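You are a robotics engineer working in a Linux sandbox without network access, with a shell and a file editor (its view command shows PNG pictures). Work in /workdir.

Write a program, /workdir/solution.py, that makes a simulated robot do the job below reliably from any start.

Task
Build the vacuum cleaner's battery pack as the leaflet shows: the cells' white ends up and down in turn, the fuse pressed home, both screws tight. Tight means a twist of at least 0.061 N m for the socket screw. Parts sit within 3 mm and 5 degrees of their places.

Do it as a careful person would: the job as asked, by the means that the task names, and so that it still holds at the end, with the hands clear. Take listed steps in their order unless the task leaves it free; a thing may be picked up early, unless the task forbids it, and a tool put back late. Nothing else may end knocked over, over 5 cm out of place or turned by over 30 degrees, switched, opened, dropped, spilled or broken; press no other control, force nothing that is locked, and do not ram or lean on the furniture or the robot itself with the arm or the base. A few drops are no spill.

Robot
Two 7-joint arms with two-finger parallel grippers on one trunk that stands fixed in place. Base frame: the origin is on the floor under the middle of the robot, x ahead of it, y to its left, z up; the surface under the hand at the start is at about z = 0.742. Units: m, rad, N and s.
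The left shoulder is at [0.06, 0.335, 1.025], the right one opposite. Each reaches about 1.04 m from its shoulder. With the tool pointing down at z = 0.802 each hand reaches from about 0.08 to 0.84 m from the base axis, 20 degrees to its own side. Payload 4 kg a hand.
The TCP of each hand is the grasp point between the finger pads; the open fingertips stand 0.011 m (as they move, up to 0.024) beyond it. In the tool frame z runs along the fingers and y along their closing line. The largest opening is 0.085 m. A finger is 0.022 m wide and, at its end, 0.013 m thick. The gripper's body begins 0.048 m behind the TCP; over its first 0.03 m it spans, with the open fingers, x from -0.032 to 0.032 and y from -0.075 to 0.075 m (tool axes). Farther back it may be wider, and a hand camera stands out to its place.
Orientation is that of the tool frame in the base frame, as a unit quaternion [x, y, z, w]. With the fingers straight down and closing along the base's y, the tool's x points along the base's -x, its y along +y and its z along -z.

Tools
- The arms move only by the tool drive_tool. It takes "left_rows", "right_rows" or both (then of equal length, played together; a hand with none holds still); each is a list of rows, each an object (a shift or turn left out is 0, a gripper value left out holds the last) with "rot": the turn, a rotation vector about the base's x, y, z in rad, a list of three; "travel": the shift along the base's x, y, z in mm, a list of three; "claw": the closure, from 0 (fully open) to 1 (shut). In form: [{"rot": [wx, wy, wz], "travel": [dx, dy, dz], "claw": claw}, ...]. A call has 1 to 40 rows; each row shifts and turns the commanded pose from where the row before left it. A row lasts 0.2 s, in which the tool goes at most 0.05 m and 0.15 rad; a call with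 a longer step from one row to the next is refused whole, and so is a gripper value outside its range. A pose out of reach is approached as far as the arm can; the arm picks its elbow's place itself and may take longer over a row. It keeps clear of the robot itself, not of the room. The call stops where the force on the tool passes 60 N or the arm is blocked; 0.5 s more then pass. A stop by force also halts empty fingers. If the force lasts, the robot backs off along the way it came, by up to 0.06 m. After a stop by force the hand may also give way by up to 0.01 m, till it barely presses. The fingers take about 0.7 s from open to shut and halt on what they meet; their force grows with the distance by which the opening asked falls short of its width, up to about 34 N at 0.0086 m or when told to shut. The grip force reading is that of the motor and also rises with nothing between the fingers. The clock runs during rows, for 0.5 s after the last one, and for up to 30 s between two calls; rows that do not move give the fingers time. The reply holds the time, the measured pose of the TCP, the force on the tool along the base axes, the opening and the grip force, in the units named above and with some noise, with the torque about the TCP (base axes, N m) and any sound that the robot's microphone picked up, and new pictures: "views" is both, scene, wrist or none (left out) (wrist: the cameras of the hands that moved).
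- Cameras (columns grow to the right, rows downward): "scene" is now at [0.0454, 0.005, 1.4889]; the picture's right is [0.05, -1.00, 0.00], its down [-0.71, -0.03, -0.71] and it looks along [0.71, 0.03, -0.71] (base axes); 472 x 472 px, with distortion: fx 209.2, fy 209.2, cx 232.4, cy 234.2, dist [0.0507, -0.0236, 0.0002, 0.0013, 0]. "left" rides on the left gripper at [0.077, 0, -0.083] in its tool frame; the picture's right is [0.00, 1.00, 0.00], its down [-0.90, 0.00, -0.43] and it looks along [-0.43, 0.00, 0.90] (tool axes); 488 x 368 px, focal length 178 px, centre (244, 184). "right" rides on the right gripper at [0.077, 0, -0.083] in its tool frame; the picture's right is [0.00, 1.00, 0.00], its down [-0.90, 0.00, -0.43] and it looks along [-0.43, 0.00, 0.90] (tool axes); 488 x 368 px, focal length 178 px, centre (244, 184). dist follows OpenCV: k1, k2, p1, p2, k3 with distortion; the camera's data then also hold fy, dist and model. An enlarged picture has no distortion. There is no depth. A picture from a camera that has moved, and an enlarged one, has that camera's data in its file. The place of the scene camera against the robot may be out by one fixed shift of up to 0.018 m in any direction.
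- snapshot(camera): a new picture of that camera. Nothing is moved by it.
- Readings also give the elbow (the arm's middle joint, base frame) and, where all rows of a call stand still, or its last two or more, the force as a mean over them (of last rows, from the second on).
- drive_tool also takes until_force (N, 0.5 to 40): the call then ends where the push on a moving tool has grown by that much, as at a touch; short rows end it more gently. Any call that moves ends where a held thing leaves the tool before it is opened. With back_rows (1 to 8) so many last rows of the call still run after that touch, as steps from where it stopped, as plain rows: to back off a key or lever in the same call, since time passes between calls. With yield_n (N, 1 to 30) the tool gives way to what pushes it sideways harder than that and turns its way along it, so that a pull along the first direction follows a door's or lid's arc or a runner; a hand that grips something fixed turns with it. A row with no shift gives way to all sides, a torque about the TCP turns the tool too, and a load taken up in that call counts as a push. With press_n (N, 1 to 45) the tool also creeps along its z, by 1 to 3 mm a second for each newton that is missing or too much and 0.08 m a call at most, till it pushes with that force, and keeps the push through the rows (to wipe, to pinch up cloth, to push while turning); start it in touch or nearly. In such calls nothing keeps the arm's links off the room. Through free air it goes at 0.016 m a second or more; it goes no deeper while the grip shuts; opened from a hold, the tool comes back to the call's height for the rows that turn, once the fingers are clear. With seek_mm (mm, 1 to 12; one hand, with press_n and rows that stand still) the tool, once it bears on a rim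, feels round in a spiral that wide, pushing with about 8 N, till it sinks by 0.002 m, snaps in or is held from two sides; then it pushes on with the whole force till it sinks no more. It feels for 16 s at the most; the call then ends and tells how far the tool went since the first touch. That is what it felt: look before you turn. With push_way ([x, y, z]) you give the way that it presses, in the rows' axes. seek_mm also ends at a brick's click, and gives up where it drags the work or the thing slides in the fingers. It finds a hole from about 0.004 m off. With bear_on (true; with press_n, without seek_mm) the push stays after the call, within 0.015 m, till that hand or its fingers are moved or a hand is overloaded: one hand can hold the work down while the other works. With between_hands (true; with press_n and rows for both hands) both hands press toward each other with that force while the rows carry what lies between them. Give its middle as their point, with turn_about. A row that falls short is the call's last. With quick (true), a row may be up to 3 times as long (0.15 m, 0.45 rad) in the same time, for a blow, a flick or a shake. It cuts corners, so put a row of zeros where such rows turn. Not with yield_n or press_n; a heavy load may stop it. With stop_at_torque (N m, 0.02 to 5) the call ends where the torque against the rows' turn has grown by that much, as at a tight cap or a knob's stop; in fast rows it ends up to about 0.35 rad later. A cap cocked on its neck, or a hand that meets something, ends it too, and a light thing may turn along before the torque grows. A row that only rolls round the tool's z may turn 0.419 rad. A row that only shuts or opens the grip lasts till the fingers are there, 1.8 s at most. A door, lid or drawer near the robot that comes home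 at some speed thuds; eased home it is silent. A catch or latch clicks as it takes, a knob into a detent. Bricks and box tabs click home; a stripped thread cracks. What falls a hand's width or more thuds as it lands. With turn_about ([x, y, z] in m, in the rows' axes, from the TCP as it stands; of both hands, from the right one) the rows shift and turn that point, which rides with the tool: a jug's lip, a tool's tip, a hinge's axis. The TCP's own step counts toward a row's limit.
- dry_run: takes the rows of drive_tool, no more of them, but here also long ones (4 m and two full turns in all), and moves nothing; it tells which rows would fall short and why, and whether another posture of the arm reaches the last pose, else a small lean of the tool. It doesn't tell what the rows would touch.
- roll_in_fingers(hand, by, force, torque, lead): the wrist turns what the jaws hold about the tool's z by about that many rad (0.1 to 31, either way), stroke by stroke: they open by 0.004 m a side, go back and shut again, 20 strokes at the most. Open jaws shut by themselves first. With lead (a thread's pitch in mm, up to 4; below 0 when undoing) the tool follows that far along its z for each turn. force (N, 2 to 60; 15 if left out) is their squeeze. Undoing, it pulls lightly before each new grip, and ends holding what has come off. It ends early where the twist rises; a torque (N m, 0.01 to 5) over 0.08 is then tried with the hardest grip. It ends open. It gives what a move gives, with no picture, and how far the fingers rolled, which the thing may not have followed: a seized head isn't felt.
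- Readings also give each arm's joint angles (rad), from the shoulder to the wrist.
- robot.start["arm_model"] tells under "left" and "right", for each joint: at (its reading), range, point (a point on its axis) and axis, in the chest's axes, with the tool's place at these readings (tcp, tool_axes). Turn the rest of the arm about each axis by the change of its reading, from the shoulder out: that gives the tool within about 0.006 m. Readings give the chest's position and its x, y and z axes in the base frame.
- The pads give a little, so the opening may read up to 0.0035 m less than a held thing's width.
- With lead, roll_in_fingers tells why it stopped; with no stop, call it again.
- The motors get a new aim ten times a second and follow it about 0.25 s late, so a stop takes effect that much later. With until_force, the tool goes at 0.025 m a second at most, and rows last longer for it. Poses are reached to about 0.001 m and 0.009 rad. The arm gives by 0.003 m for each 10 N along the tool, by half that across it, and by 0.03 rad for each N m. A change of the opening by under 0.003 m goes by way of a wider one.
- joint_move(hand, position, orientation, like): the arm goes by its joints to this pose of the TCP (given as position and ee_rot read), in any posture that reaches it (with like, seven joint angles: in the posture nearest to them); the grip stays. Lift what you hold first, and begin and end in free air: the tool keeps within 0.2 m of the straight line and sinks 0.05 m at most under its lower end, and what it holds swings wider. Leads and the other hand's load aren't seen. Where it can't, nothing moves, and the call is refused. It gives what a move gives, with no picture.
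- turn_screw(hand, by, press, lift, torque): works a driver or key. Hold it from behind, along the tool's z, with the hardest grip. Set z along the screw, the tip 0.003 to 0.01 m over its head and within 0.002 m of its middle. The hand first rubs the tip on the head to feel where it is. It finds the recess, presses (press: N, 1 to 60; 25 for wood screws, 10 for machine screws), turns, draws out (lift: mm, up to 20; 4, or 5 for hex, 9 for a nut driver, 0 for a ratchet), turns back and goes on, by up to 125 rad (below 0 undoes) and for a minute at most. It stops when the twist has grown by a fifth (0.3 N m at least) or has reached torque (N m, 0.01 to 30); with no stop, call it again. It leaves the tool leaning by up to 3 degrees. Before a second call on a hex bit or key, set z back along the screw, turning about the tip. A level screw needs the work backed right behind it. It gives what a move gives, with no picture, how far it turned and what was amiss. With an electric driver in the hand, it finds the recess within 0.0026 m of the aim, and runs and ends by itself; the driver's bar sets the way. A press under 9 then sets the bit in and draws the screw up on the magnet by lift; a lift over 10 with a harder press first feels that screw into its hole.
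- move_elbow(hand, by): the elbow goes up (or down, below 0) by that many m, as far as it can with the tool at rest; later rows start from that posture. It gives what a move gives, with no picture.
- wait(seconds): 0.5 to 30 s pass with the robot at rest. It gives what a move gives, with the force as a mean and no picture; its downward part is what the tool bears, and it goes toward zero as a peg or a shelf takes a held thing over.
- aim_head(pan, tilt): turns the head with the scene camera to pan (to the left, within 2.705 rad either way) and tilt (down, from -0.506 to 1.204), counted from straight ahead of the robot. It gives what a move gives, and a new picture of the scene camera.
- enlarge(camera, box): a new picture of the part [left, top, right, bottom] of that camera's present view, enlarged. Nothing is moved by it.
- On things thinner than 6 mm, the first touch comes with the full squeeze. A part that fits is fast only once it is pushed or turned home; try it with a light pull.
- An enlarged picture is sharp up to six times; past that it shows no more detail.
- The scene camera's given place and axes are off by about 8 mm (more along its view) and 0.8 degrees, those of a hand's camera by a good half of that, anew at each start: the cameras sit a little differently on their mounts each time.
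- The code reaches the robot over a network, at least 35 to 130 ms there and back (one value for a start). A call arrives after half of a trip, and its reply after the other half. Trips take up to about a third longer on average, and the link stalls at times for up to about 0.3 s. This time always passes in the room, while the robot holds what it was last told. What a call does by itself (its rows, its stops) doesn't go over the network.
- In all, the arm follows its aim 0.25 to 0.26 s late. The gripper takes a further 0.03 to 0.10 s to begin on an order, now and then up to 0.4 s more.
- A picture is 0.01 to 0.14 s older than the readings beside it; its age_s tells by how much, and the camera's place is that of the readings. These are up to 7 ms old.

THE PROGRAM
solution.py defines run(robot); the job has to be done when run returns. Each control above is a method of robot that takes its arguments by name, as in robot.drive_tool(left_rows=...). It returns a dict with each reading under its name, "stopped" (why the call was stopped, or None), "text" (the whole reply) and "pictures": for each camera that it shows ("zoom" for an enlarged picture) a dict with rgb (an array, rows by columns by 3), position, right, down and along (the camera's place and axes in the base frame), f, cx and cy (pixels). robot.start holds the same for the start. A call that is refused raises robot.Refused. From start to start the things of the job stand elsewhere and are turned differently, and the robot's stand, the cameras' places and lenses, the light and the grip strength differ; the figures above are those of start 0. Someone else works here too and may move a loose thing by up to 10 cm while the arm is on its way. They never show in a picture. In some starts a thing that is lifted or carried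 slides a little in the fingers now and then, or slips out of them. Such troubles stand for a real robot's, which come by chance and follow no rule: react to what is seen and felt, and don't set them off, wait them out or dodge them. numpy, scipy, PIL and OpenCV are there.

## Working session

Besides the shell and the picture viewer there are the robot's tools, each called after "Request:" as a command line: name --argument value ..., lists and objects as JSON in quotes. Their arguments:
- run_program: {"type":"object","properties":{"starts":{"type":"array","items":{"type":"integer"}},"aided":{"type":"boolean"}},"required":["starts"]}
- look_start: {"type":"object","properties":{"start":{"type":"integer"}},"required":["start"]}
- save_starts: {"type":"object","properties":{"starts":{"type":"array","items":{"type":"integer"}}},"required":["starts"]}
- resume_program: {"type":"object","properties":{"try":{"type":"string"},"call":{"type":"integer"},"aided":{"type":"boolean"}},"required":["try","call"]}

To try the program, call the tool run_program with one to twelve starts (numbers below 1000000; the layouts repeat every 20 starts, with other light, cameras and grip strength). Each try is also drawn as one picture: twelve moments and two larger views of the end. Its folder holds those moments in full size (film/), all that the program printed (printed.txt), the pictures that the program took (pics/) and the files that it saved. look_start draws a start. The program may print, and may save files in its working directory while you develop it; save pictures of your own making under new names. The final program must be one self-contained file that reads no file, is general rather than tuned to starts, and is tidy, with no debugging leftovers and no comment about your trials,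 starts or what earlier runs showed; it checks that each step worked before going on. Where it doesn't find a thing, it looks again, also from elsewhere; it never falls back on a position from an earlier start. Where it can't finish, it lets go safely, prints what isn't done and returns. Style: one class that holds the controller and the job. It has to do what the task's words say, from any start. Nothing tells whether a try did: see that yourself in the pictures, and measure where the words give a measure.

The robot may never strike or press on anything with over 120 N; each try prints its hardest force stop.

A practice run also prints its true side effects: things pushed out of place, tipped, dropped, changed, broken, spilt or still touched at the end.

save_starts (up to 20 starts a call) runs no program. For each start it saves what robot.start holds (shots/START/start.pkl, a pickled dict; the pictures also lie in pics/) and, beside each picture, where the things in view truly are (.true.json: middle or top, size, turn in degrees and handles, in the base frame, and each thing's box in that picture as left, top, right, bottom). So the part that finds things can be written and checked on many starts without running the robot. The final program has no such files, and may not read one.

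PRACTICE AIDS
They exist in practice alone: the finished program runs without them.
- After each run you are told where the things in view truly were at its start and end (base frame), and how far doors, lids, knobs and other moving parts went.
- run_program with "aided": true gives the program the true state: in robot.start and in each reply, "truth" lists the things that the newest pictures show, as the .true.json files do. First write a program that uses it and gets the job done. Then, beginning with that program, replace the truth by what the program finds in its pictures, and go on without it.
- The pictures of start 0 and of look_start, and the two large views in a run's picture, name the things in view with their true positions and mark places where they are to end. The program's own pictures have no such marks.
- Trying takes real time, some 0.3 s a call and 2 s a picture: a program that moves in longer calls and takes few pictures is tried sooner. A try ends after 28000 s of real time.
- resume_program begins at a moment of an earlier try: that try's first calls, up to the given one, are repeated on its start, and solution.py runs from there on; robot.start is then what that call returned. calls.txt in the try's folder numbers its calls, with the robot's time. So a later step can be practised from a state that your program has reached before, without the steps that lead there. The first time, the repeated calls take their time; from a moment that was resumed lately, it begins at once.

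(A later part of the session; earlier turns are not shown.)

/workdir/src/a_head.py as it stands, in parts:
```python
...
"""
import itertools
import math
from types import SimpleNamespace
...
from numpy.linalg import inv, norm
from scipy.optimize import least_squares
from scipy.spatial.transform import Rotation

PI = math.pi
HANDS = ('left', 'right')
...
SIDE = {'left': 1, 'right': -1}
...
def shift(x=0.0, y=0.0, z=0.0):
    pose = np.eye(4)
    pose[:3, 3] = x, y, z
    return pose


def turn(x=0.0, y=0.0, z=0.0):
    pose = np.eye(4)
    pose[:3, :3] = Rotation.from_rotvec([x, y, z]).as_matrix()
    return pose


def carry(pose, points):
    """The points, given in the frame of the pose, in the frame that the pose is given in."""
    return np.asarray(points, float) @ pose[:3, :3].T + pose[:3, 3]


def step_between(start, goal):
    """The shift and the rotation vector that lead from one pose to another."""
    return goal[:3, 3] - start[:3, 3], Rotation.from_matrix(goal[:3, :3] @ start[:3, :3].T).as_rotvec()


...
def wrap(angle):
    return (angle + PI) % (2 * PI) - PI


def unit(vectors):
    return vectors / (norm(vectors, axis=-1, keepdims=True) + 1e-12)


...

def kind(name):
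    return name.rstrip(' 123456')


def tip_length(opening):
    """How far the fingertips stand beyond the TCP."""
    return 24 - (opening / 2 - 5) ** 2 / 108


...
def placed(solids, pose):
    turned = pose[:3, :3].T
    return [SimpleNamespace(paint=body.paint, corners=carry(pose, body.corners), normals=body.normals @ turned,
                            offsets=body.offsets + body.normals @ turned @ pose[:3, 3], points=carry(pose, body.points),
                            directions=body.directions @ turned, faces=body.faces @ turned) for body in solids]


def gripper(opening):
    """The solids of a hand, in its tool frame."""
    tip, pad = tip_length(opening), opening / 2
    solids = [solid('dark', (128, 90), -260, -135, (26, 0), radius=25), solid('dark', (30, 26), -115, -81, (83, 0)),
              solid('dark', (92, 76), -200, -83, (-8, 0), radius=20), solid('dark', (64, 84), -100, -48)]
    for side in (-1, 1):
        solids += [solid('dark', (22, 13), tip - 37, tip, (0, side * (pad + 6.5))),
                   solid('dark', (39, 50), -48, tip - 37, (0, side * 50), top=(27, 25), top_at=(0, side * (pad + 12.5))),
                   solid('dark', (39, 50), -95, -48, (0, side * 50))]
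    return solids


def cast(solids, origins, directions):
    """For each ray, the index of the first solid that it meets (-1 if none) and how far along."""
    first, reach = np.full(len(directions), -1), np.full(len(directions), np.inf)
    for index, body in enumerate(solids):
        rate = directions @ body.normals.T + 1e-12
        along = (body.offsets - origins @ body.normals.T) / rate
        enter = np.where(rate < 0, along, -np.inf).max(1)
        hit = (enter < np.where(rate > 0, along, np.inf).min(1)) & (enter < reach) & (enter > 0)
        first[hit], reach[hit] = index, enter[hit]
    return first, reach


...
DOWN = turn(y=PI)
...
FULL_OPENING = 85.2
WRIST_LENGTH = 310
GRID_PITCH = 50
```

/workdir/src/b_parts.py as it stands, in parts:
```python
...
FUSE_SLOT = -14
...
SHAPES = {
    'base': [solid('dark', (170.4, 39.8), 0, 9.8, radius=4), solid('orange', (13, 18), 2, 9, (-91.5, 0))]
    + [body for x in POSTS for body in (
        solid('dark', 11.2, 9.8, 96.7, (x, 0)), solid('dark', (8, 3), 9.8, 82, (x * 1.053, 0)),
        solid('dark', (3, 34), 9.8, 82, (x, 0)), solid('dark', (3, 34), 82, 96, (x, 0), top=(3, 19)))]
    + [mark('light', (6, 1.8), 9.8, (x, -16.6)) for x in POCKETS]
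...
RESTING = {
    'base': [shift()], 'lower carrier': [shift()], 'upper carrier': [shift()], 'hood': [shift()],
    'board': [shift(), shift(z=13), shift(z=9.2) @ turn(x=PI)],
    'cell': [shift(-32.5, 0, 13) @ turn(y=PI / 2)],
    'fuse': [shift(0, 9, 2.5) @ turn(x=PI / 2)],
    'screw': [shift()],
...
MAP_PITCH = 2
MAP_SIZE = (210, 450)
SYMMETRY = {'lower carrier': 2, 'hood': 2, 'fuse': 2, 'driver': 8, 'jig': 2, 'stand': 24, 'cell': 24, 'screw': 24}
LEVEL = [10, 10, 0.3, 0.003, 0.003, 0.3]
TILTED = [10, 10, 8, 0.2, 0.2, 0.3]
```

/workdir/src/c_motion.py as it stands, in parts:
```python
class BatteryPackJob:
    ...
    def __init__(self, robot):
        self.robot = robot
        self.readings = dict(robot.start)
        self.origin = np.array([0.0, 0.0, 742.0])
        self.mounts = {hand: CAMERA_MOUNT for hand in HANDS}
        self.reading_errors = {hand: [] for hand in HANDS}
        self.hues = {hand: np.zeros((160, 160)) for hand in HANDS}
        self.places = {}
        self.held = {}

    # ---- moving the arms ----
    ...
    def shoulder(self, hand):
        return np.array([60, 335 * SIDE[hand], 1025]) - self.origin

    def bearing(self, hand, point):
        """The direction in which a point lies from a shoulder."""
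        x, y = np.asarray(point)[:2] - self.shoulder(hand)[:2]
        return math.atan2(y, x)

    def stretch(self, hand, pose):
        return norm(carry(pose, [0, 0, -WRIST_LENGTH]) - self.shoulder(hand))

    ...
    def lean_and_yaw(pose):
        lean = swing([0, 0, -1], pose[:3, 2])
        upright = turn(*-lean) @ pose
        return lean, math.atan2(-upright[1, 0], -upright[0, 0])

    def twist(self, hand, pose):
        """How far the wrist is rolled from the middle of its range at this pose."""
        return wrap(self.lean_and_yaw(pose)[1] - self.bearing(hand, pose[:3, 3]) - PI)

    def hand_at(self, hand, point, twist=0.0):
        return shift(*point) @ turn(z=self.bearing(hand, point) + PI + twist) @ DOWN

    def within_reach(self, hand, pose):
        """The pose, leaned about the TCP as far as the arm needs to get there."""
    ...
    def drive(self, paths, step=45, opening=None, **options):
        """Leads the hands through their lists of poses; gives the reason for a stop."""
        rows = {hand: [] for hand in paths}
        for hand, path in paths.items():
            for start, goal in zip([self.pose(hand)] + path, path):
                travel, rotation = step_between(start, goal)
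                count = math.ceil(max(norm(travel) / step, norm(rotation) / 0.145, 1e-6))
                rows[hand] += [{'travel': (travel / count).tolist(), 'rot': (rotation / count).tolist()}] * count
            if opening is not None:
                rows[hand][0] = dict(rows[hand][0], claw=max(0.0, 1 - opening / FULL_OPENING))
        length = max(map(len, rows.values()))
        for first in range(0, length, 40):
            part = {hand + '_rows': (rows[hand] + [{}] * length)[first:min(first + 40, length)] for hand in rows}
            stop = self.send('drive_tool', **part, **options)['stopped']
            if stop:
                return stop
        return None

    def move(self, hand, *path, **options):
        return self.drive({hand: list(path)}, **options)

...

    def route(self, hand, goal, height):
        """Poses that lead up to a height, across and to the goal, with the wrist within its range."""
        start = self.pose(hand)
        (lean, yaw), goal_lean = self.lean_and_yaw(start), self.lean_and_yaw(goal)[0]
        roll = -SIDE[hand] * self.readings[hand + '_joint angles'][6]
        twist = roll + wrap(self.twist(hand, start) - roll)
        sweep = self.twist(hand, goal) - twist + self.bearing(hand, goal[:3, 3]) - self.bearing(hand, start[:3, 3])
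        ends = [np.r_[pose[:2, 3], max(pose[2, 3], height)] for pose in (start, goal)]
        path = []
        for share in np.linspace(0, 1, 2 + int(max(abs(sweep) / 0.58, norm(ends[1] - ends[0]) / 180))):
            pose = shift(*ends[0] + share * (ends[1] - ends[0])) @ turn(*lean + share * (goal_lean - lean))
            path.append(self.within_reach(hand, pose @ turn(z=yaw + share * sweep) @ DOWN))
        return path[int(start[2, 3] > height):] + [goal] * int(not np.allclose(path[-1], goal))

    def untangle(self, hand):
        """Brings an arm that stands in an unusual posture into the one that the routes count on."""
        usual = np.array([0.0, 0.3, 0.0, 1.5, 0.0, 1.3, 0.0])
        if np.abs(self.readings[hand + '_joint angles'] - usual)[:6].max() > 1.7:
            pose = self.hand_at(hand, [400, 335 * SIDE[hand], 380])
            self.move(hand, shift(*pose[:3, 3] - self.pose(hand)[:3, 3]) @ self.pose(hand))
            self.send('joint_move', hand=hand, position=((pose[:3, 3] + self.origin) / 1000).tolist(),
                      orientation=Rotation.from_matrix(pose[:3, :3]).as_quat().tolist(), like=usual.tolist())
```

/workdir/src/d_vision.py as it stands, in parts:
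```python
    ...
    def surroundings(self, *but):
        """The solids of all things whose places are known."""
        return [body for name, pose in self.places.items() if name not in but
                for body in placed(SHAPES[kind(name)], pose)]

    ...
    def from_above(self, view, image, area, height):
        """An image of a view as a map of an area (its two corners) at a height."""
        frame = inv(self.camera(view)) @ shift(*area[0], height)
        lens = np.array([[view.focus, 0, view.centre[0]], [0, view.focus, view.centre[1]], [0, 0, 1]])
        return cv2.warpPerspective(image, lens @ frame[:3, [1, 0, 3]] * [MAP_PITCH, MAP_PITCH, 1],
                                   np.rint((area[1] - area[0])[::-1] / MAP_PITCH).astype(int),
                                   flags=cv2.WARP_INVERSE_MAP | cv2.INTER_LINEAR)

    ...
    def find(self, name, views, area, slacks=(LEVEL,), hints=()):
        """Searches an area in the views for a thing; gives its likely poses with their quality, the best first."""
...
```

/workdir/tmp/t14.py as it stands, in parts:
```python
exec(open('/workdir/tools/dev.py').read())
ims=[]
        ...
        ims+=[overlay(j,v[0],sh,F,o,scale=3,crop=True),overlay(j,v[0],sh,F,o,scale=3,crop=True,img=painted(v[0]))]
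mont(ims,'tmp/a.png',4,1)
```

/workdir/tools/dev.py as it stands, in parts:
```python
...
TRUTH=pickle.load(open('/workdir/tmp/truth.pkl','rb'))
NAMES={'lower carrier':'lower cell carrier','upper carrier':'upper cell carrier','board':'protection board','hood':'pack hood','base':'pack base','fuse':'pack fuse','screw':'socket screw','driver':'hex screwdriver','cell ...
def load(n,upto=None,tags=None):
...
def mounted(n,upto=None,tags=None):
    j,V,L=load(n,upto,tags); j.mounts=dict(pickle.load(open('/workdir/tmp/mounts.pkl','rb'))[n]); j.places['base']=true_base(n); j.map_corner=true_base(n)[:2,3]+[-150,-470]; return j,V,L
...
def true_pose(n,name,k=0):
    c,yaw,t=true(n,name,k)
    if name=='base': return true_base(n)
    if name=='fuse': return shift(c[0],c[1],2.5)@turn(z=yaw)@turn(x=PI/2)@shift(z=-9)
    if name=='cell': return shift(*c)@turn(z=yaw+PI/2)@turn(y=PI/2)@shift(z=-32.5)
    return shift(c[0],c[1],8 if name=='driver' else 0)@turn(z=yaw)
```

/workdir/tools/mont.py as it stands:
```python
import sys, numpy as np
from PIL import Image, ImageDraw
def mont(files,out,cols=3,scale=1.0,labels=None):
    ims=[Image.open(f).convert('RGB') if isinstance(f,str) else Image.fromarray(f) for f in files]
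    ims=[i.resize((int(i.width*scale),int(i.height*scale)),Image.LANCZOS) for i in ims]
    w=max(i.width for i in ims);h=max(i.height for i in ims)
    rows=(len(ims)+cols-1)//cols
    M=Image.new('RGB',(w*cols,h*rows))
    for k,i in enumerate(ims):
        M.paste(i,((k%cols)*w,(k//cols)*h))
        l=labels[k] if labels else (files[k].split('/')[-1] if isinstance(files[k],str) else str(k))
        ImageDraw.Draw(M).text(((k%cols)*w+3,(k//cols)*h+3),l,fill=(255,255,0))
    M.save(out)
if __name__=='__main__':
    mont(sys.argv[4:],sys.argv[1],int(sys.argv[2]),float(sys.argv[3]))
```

```bash
cd /workdir && python - <<'E'
p='src/a_head.py'; s=open(p).read()
s=s.replace("import itertools\n","import functools\nimport itertools\n").replace("from scipy.optimize import least_squares\n","")
s=s.replace('''def kind(name):''','''def penalty(value, easy, limit):
    """A cost that is nothing up to the easy value, grows towards the limit and is endless past it."""
    share = (value - easy) / (limit - easy)
    return math.inf if share > 1 else 5 * max(share, 0) ** 2


def ways(count):
    """That many turns about z, evenly spread."""
    return [turn(z=2 * PI * index / count) for index in range(count)]


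def kind(name):''')
s=s.replace('''def gripper(opening):''','''def corners(solids):
    return np.vstack([body.corners for body in solids])


def gap(solids, points):
    """How far each point lies outside of the solids; below zero where it is inside."""
    return np.min([(points @ body.normals.T - body.offsets).max(1) for body in solids], axis=0)


def cloud(solids):
    """Points that are spread over the faces of the solids."""
    points = [corners(solids)]
    for body in solids:
        low, high = body.corners.min(0), body.corners.max(0)
        pitch = max(high - low) / 8
        steps = [np.linspace(start, end, int((end - start) / pitch) + 2) for start, end in zip(low, high)]
        grid = np.stack(np.meshgrid(*steps), -1).reshape(-1, 3)
        points.append(grid[np.abs(gap([body], grid) + pitch / 2) < pitch / 2 + 0.01])
    return np.vstack(points)


def gripper(opening):''')
s=s.replace('''def cast(solids, origins''','''@functools.lru_cache
def closing_gripper(opening, width):
    """The solids of a hand before and after it closes on a width, and points all over them."""
    solids = gripper(opening) + gripper(width)[4:]
    return solids, cloud(solids)


def cast(solids, origins''')
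s=s.replace("WRIST_LENGTH = 310\n","UPPER_ARM, FOREARM, WRIST_LENGTH = 421, 314, 310\n")
open(p,'w').write(s)

p='src/b_parts.py'; s=open(p).read()
s=s.replace("MAP_SIZE = (210, 450)\n","WORK_AREA = np.array([[-170, -470], [370, 450]])\n")
s+='''

def grasps(shape, frame, tips, width, opening, offsets=(0,), tilts=(0, -10, 10, -20, 20), around=1, cost=0):
    """Ways to hold a part, each with the tool's pose in the part's frame and a cost for a poor hold.

    The frame gives the tool's axes, and the fingertips reach to the point tips. The tool may move from there
    along its x, tilt about its closing line, and stand at several angles around the part's z.
    """
    pad = np.mgrid[-10.5:11, 0:1, -36.5:0].reshape(3, -1).T + [0, width / 2 - 0.9, 0]
    found = []
    for way, offset, tilt, flip in itertools.product(ways(2 * around)[:around], offsets, np.radians(tilts), ways(2)):
        end = way @ shift(*tips) @ frame @ shift(offset, 0, -11 * abs(math.sin(tilt))) @ turn(y=tilt) @ flip
        area = (gap(SHAPES[shape], carry(end, pad)) < 0).sum() + 1e-3
        found.append(SimpleNamespace(pose=end @ shift(z=-tip_length(width)), width=width, opening=opening,
                                     cost=cost + 100 / area + abs(offset) / 12 + abs(tilt) * 8))
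    return found


ALONG = (0, -15, 15, -30, 30, -45, 45)
GRASPS = {
    'lower carrier': grasps('lower carrier', DOWN, (0, 0, 7), 24.9, 40, ALONG),
    'upper carrier': grasps('upper carrier', DOWN, (0, 0, 1.5), 24.7, 38, ALONG),
    'board': grasps('board', DOWN, (FUSE_SLOT, 0, 2.6), 11.4, 22)
    + grasps('board', shift(), (25, 0, 5.6), 23.7, 36, (0, -8, 8)),
    'cell': grasps('cell', turn(y=PI / 2), (3, 0, 32.5), 17.7, 21.5, (-11, 11), (0, -10, 10))
    + grasps('cell', DOWN, (0, 0, 43), 17.7, 32, tilts=(0,)) + grasps('cell', shift(), (0, 0, 22), 17.7, 32, tilts=(0,)),
    'fuse': grasps('fuse', turn(z=-PI / 2) @ turn(y=PI / 2), (0, -1.7, 0), 18.5, 28, (0, -6, -12, -18), (0, -5, 5, -10, 10, -20, 20))
    + grasps('fuse', DOWN, (0, 0, 12), 4.8, 16, tilts=(0,)),
    'hood': grasps('hood', DOWN, (0, 0, 62), 39.8, 56, (0, -20, 20, -40, 40)),
    'screw': grasps('screw', DOWN, (0, 0, 10), 8.4, 19, around=6),
    'driver': grasps('driver', DOWN, (0, 0, 103), 23, 42, tilts=(0,), around=4)
    + grasps('driver', turn(y=PI / 2), (8, 0, 80), 23, 42, tilts=(20, 30), around=4, cost=5),
}
'''
open(p,'w').write(s)

p='src/c_motion.py'; s=open(p).read()
s=s.replace("        self.held = {}\n","        self.fitted = set()\n        self.load = None\n        self.failures = {}\n")
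a=s.index("    def twist(self, hand, pose):"); b=s.index("    def hand_at(")
s=s[:a]+'''    def wrist_angles(self, hand, pose):
        """How far the wrist is bent, and rolled from the middle of its range, at a pose with the elbow up."""
        way = carry(pose, [0, 0, -WRIST_LENGTH]) - self.shoulder(hand)
        reach = norm(way)
        drop = math.acos(np.clip((FOREARM ** 2 + reach ** 2 - UPPER_ARM ** 2) / (2 * FOREARM * reach), -1, 1))
        x, y, z = (math.cos(drop) * way / reach + math.sin(drop) * unit(way * way[2] - [0, 0, reach ** 2])) @ pose[:3, :3]
        return math.acos(z), math.atan2(y, x)

    def strain(self, hand, pose):
        """A cost for a pose near the limits of an arm."""
        stretch, (bend, twist) = self.stretch(hand, pose), self.wrist_angles(hand, pose)
        return (penalty(stretch, 690, 727) + penalty(stretch, 300, 258) + penalty(abs(twist), 2.3, 2.85)
                + penalty(bend, 0.4, 0.1) + penalty(bend, 1.8, 2.05))

'''+s[b:]
a=s.index("    def route(self"); b=s.index("    def untangle(")
s=s[:a]+'''    def raised(self, hand, pose):
        """The pose, lifted till the hand and its load pass over all that stands on the mat."""
        solids = gripper(FULL_OPENING) + gripper(0)
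        if self.load and self.load.hand == hand:
            solids += placed(SHAPES[kind(self.load.name)], self.load.pose)
        tallest = 110 if self.load and self.load.name == 'driver' else 153
        return shift(z=max(0, tallest + 25 - carry(pose, corners(solids))[:, 2].min())) @ pose

    def route(self, hand, goal):
        """Poses that lead up, across and to above the goal, with the wrist within its range."""
        start = self.pose(hand)
        (lean, yaw), (goal_lean, goal_yaw) = self.lean_and_yaw(start), self.lean_and_yaw(goal)
        sweep = self.wrist_angles(hand, goal)[1] + SIDE[hand] * self.readings[hand + '_joint angles'][6]
        sweep += self.bearing(hand, goal[:3, 3]) - self.bearing(hand, start[:3, 3])
        sweep += wrap(goal_yaw - yaw - sweep)
        way = goal[:3, 3] - start[:3, 3]
        path = []
        for share in np.linspace(0, 1, 2 + int(max(abs(sweep) / 0.58, norm(way) / 180))):
            pose = shift(*start[:3, 3] + share * way) @ turn(*lean + share * (goal_lean - lean)) @ turn(z=yaw + share * sweep)
            path.append(self.within_reach(hand, self.raised(hand, pose @ DOWN)))
        return path

    def travel(self, hand, goal, **options):
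        self.move(hand, *self.route(hand, goal), goal, **options)

    def feel(self, hand, goal, force=8, step=5):
        """Moves slowly towards the goal; tells whether the tool met something on the way."""
        return bool(self.move(hand, goal, step=step, until_force=force))

    def stand_by(self, hand, work=None):
        """Takes a hand to its own side, clear of where the other will work, and has it watch the base."""
        x, y = self.places['base'][:2, 3]
        room = 280 if work is None else max(280, SIDE[hand] * (work[1] - y) + 300)
        goal = shift(x - STAGE / 2, y + SIDE[hand] * room, 200) @ turn(z=-SIDE[hand] * PI / 2) @ DOWN @ turn(y=-0.8)
        travel, rotation = step_between(self.pose(hand), goal)
        if SIDE[hand] * travel[1] > 15 or work is None and norm(travel) + 100 * norm(rotation) > 30:
            self.travel(hand, goal)

'''+s[b:]
s=s.replace('''                count = math.ceil(max(norm(travel) / step, norm(rotation) / 0.145, 1e-6))
''','''                count = math.ceil(max(norm(travel) / step, norm(rotation) / 0.145, 1e-6))
''')
open(p,'w').write(s)
E
echo "STAGE = 60" >> src/a_head.py
cat > src/e_plan.py <<'E'

    # ---- planning ----

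    def chart_clutter(self, views):
        """Maps the fixtures on the mat as low things, and all that stands behind the mat as a steep slope."""
        mat = np.max([self.from_above(view, cv2.blur(view.paints['mat'], (3, 3)), self.area, 4) for view in views], axis=0)
        mat = cv2.morphologyEx(np.uint8(mat > 0.5), cv2.MORPH_OPEN, np.ones((3, 3)))
        loose = [body for name in self.loose() for body in placed(SHAPES[kind(name)], self.places[name])]
        mat |= cv2.dilate(np.uint8(self.heights(loose) > 0), np.ones((9, 9)))
        behind = np.maximum.accumulate(cv2.morphologyEx(mat, cv2.MORPH_OPEN, np.ones((11, 11)))[::-1])[::-1] == 0
        behind[:len(behind) * 3 // 5] = False
        self.clutter = np.maximum(9.0 * (mat == 0), np.minimum(behind.cumsum(0) * MAP_PITCH * 2.5, 270))

    def loose(self):
        return [name for name in self.places if kind(name) in GRASPS and name not in self.fitted]

    def cells_of_map(self, points):
        cells = np.rint((points[:, :2] - self.area[0]) / MAP_PITCH).astype(np.int32)
        return cells.clip(0, np.rint((self.area[1] - self.area[0]) / MAP_PITCH).astype(np.int32) - 1)

    def heights(self, solids):
        heights = np.zeros(np.rint((self.area[1] - self.area[0]) / MAP_PITCH).astype(int), np.float32)
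        for body in sorted(solids, key=lambda body: body.corners[:, 2].max()):
            cv2.fillConvexPoly(heights, cv2.convexHull(self.cells_of_map(body.corners)[:, ::-1].copy()), body.corners[:, 2].max())
        return heights

    def relief(self, *but):
        """Maps of the heights of everything but these things, each with a wider margin than the last."""
        heights = np.maximum(self.clutter, self.heights(self.surroundings(*but)))
        return np.array([cv2.dilate(heights, cv2.getStructuringElement(cv2.MORPH_ELLIPSE, (size, size))) for size in (1, 3, 5, 11)])

    def crowding(self, relief, points):
        """A cost for points that are inside of something or close to it."""
        rows, columns = self.cells_of_map(points).T
        return (relief[:, rows, columns] - points[:, 2]).max(1).clip(0, 5) @ [30, 5, 1.2, 0.3]

    def options(self, name, poses, rise, relief):
        """For each hand and grasp that can hold a part at one of the poses, the least cost and its pose."""
        best = {}
        for pose, (index, grasp) in itertools.product(poses, enumerate(GRASPS[kind(name)])):
            tool = pose @ grasp.pose
            if tool[2, 2] > (-0.99 if name == 'driver' and pose[2, 3] > 100 else -0.3):
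                continue
            strains = {hand: max(self.strain(hand, tool), self.strain(hand, shift(z=rise) @ tool)) for hand in HANDS}
            if min(strains.values()) < math.inf:
                cost = grasp.cost + 5 * (1 + tool[2, 2]) + self.crowding(relief, carry(tool, closing_gripper(grasp.opening, grasp.width)[1]))
                for hand, strain in strains.items():
                    crossing = max(0, SIDE[hand] * (self.places['base'][1, 3] - tool[1, 3])) / 40
                    total = cost + strain + crossing - 0.5 * SIDE[hand] * tool[1, 0] + self.failures.get((name, hand, index), 0)
                    if total < best.get((hand, index), (math.inf,))[0]:
                        best[hand, index] = total, pose
        return best

    def meeting(self, grasps):
        """Where a part is passed from hand to hand, with the hands leaning alike to both sides, and the cost of that."""
        left, right = (grasps[hand] for hand in HANDS)
        points = {hand: carry(grasp.pose, closing_gripper(grasp.opening, grasp.width)[1]) for hand, grasp in grasps.items()}
        room = gap(closing_gripper(left.opening, left.width)[0], carry(inv(left.pose), points['right'])).min()
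        across = unit(right.pose[:3, 2] - left.pose[:3, 2])
        ahead = unit(np.cross(across, 0.01 * left.pose[:3, 0] - left.pose[:3, 2] - right.pose[:3, 2]))
        pose = shift()
        pose[:3, :3] = ahead, across, np.cross(ahead, across)
        middle = carry(pose, (left.pose[:3, 3] + right.pose[:3, 3]) / 2)
        lowest = min(carry(pose, points[hand])[:, 2].min() for hand in HANDS)
        pose = shift(*self.places['base'][:2, 3] + [75, 0] - middle[:2], 178 - lowest) @ pose
        return pose, penalty(room, 8, 0.5) + sum(self.strain(hand, pose @ grasps[hand].pose) for hand in HANDS)

    def plan(self, name, goals, rise, without=None):
        """The cheapest way to bring a part to one of the goals, with one hand or from one hand to the other."""
        family = GRASPS[kind(name)]
        relief = self.relief(name, without, *[other for other in self.loose() if kind(other) == kind(name) == 'cell'])
        if self.load:
            picks, covered = {(self.load.hand, self.load.index): (0, None)}, 0
        else:
            picks = self.options(name, [self.places[name]], 30, relief)
            body = carry(self.places[name], cloud(SHAPES[kind(name)]))
            covered = self.crowding(relief, np.maximum(body, [-np.inf, -np.inf, max(body[:, 2].max(), 9)]))
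        puts = self.options(name, goals, rise, relief)
        pairs = [(picks[pick][0] + puts[put][0] + 25 * (pick != put), pick, put)
                 for pick, put in itertools.product(picks, puts) if pick == put or pick[0] != put[0]]
        best = SimpleNamespace(cost=math.inf)
        for cost, pick, put in sorted(pairs)[:400]:
            if cost + covered < best.cost:
                meeting, extra = (None, 0) if pick == put else self.meeting({hand: family[index] for hand, index in (pick, put)})
                if cost + extra + covered < best.cost:
                    best = SimpleNamespace(cost=cost + extra + covered, pick=pick, put=put, meeting=meeting, goal=puts[put][1])
        return best

    def free_places(self, name):
        """Poses on the mat at which a part would be out of the way."""
        shape = kind(name)
        taken = np.uint8(self.clutter > 0) | cv2.dilate(np.uint8(self.heights(self.surroundings(name)) > 0), np.ones((31, 31)))
        room = cv2.distanceTransform(np.pad(1 - taken, 1), cv2.DIST_L2, 5)[1:-1, 1:-1]
        spots = np.mgrid[-80:231:15, -200:381:15].reshape(2, -1).T + self.places['base'][:2, 3]
        rest = RESTING[shape][0]
        found = []
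        for way in ways(8):
            body = carry(way @ rest, cloud(SHAPES[shape]))[::7, :2]
            rooms = np.array([room[tuple(self.cells_of_map(body + spot).T)].min() for spot in spots])
            for _ in range(3):
                found.append((rooms.max(), shift(*spots[rooms.argmax()]) @ way @ rest))
                rooms[norm(spots - spots[rooms.argmax()], axis=1) < 70] = 0
        return [pose for room, pose in found if room >= min(0.6 * max(room for room, _ in found), 10)]
E
cat >> tools/dev.py <<'E'
def world(n,tags=['survey']):
    j,V,L=mounted(n,tags=tags); j.places['jig']=j.places['base']; j.area=WORK_AREA+j.places['base'][:2,3]
    for sh in ['hood','board','upper carrier','lower carrier','fuse','driver']: j.places[sh]=true_pose(n,sh)
    j.places['stand']=shift(z=-8)@j.places['driver']; j.places['driver']=j.places['driver']@turn(z=PI/8)
    for k in range(6): j.places[f'cell {k+1}']=true_pose(n,'cell',k)
    for k in range(2): j.places[f'screw {k+1}']=true_pose(n,'screw',k)
    return j,V,L
E
cat > tmp/t15.py <<'E'
exec(open('/workdir/tools/dev.py').read())
W={};ims=[]
for n in range(20):
    j,V,L=world(n,['survey','protection board']); vs=V['survey']; t=time.time()
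    c=j.places['board'][:2,3]; r=j.find('board',V['protection board'],c+[[-130,-130],[130,130]],(LEVEL,TILTED)); j.places['board']=r[0][0]; t1=time.time()-t; t=time.time()
    s=j.find('stand',vs,j.area) if not j.places.pop('driver') is None else 0
    j.places['driver']=true_pose(n,'driver')@turn(z=PI/8)
    print(n,'board q %.2f'%r[0][1],r[0][0][:3,2],'z %.1f t %.1f'%(r[0][0][2,3],t1),'stand',[(round(q,2),round(norm(p[:2,3]-j.places['stand'][:2,3]),1)) for p,q in s],'t %.1f'%(time.time()-t),flush=True)
    j.chart_clutter(vs); W[n]=(dict(j.places),j.clutter,j.area,dict(L[0][2],pictures={}))
    h=np.maximum(j.clutter,j.heights(j.surroundings())); ims.append(cv2.applyColorMap((np.sqrt(h/270)*255).astype(np.uint8),cv2.COLORMAP_TURBO)[::-1,::-1,::-1].copy())
pickle.dump(W,open('tmp/worlds.pkl','wb')); mont(ims,'tmp/a.png',4,1)
E
time timeout 570 python tmp/t15.py
```

```text
0 board q 0.91 [ 0.1  -0.11  0.99] z 7.8 t 3.8 stand [(np.float64(0.92), np.float64(0.8)), (np.float64(0.14), np.float64(117.6))] t 0.7
1 board q 0.93 [0. 0. 1.] z -0.8 t 3.6 stand [(np.float64(0.86), np.float64(1.4)), (np.float64(0.16), np.float64(123.2)), (np.float64(0.08), np.float64(93.3)), (np.float64(0.07), np.float64(144.6))] t 1.2
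2 board q 0.98 [-0. -0.  1.] z -0.3 t 3.8 stand [(np.float64(0.91), np.float64(1.4)), (np.float64(0.17), np.float64(86.3))] t 0.7
3 board q 0.98 [ 0. -0.  1.] z 0.0 t 3.4 stand [(np.float64(0.88), np.float64(2.8)), (np.float64(0.14), np.float64(88.1))] t 0.5
4 board q 0.76 [ 0.15 -0.23  0.96] z 8.5 t 3.6 stand [(np.float64(0.9), np.float64(1.1)), (np.float64(0.15), np.float64(132.2))] t 0.6
5 board q 0.95 [ 0. -0.  1.] z 0.1 t 4.0 stand [(np.float64(0.89), np.float64(2.0)), (np.float64(0.14), np.float64(125.6))] t 0.7
6 board q 0.79 [ 0.  0. -1.] z 9.1 t 2.7 stand [(np.float64(0.86), np.float64(1.6)), (np.float64(0.16), np.float64(126.6))] t 0.6
7 board q 0.91 [-0.  0.  1.] z 0.6 t 3.0 stand [(np.float64(0.83), np.float64(1.9)), (np.float64(0.15), np.float64(89.9)), (np.float64(0.09), np.float64(118.0))] t 0.8
8 board q 0.97 [-0.  0.  1.] z -0.4 t 3.0 stand [(np.float64(0.9), np.float64(2.0)), (np.float64(0.14), np.float64(80.3)), (np.float64(0.08), np.float64(80.1)), (np.float64(0.06), np.float64(83.0))] t 1.2
9 board q 0.95 [-0. -0.  1.] z 0.1 t 3.8 stand [(np.float64(0.79), np.float64(1.0)), (np.float64(0.12), np.float64(85.3)), (np.float64(0.09), np.float64(110.1))] t 1.0
10 board q 0.84 [ 0. -0.  1.] z -0.1 t 3.7 stand [(np.float64(0.89), np.float64(1.6)), (np.float64(0.15), np.float64(113.6)), (np.float64(0.08), np.float64(84.4)), (np.float64(0.08), np.float64(135.5))] t 1.2
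11 board q 0.91 [-0. -0.  1.] z 12.7 t 4.1 stand [(np.float64(0.86), np.float64(1.6)), (np.float64(0.15), np.float64(94.3)), (np.float64(0.09), np.float64(123.6)), (np.float64(0.07), np.float64(71.7))] t 1.3
12 board q 0.90 [-0. -0.  1.] z -0.6 t 3.9 stand [(np.float64(0.91), np.float64(1.1)), (np.float64(0.13), np.float64(123.2))] t 0.7
13 board q 0.94 [ 0.22 -0.14  0.97] z 8.5 t 3.8 stand [(np.float64(0.83), np.float64(1.6)), (np.float64(0.16), np.float64(114.8)), (np.float64(0.06), np.float64(87.1)), (np.float64(0.05), np.float64(137.8))] t 1.2
14 board q 0.92 [-0. -0.  1.] z 0.4 t 3.5 stand [(np.float64(0.92), np.float64(1.7)), (np.float64(0.15), np.float64(94.3))] t 0.7
15 board q 0.89 [-0.04 -0.16  0.99] z 9.0 t 3.6 stand [(np.float64(0.8), np.float64(1.8)), (np.float64(0.2), np.float64(100.8)), (np.float64(0.06), np.float64(131.2)), (np.float64(0.06), np.float64(76.7))] t 1.1
16 board q 0.98 [-0. -0.  1.] z 0.3 t 3.6 stand [(np.float64(0.87), np.float64(0.7)), (np.float64(0.14), np.float64(109.3)), (np.float64(0.1), np.float64(134.3)), (np.float64(0.09), np.float64(84.0))] t 1.4
17 board q 0.94 [-0.  0.  1.] z -0.3 t 3.7 stand [(np.float64(0.86), np.float64(1.5)), (np.float64(0.15), np.float64(95.0)), (np.float64(0.08), np.float64(67.5)), (np.float64(0.07), np.float64(116.4))] t 1.1
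18 board q 0.97 [-0.  0.  1.] z -0.3 t 3.3 stand [(np.float64(0.89), np.float64(2.2)), (np.float64(0.14), np.float64(120.6))] t 0.6
19 board q 0.97 [-0.14 -0.02  0.99] z 6.5 t 3.6 stand [(np.float64(0.95), np.float64(1.8)), (np.float64(0.14), np.float64(117.4))] t 0.6
real	2m32.254s
user	2m30.968s
sys	0m1.441s
```

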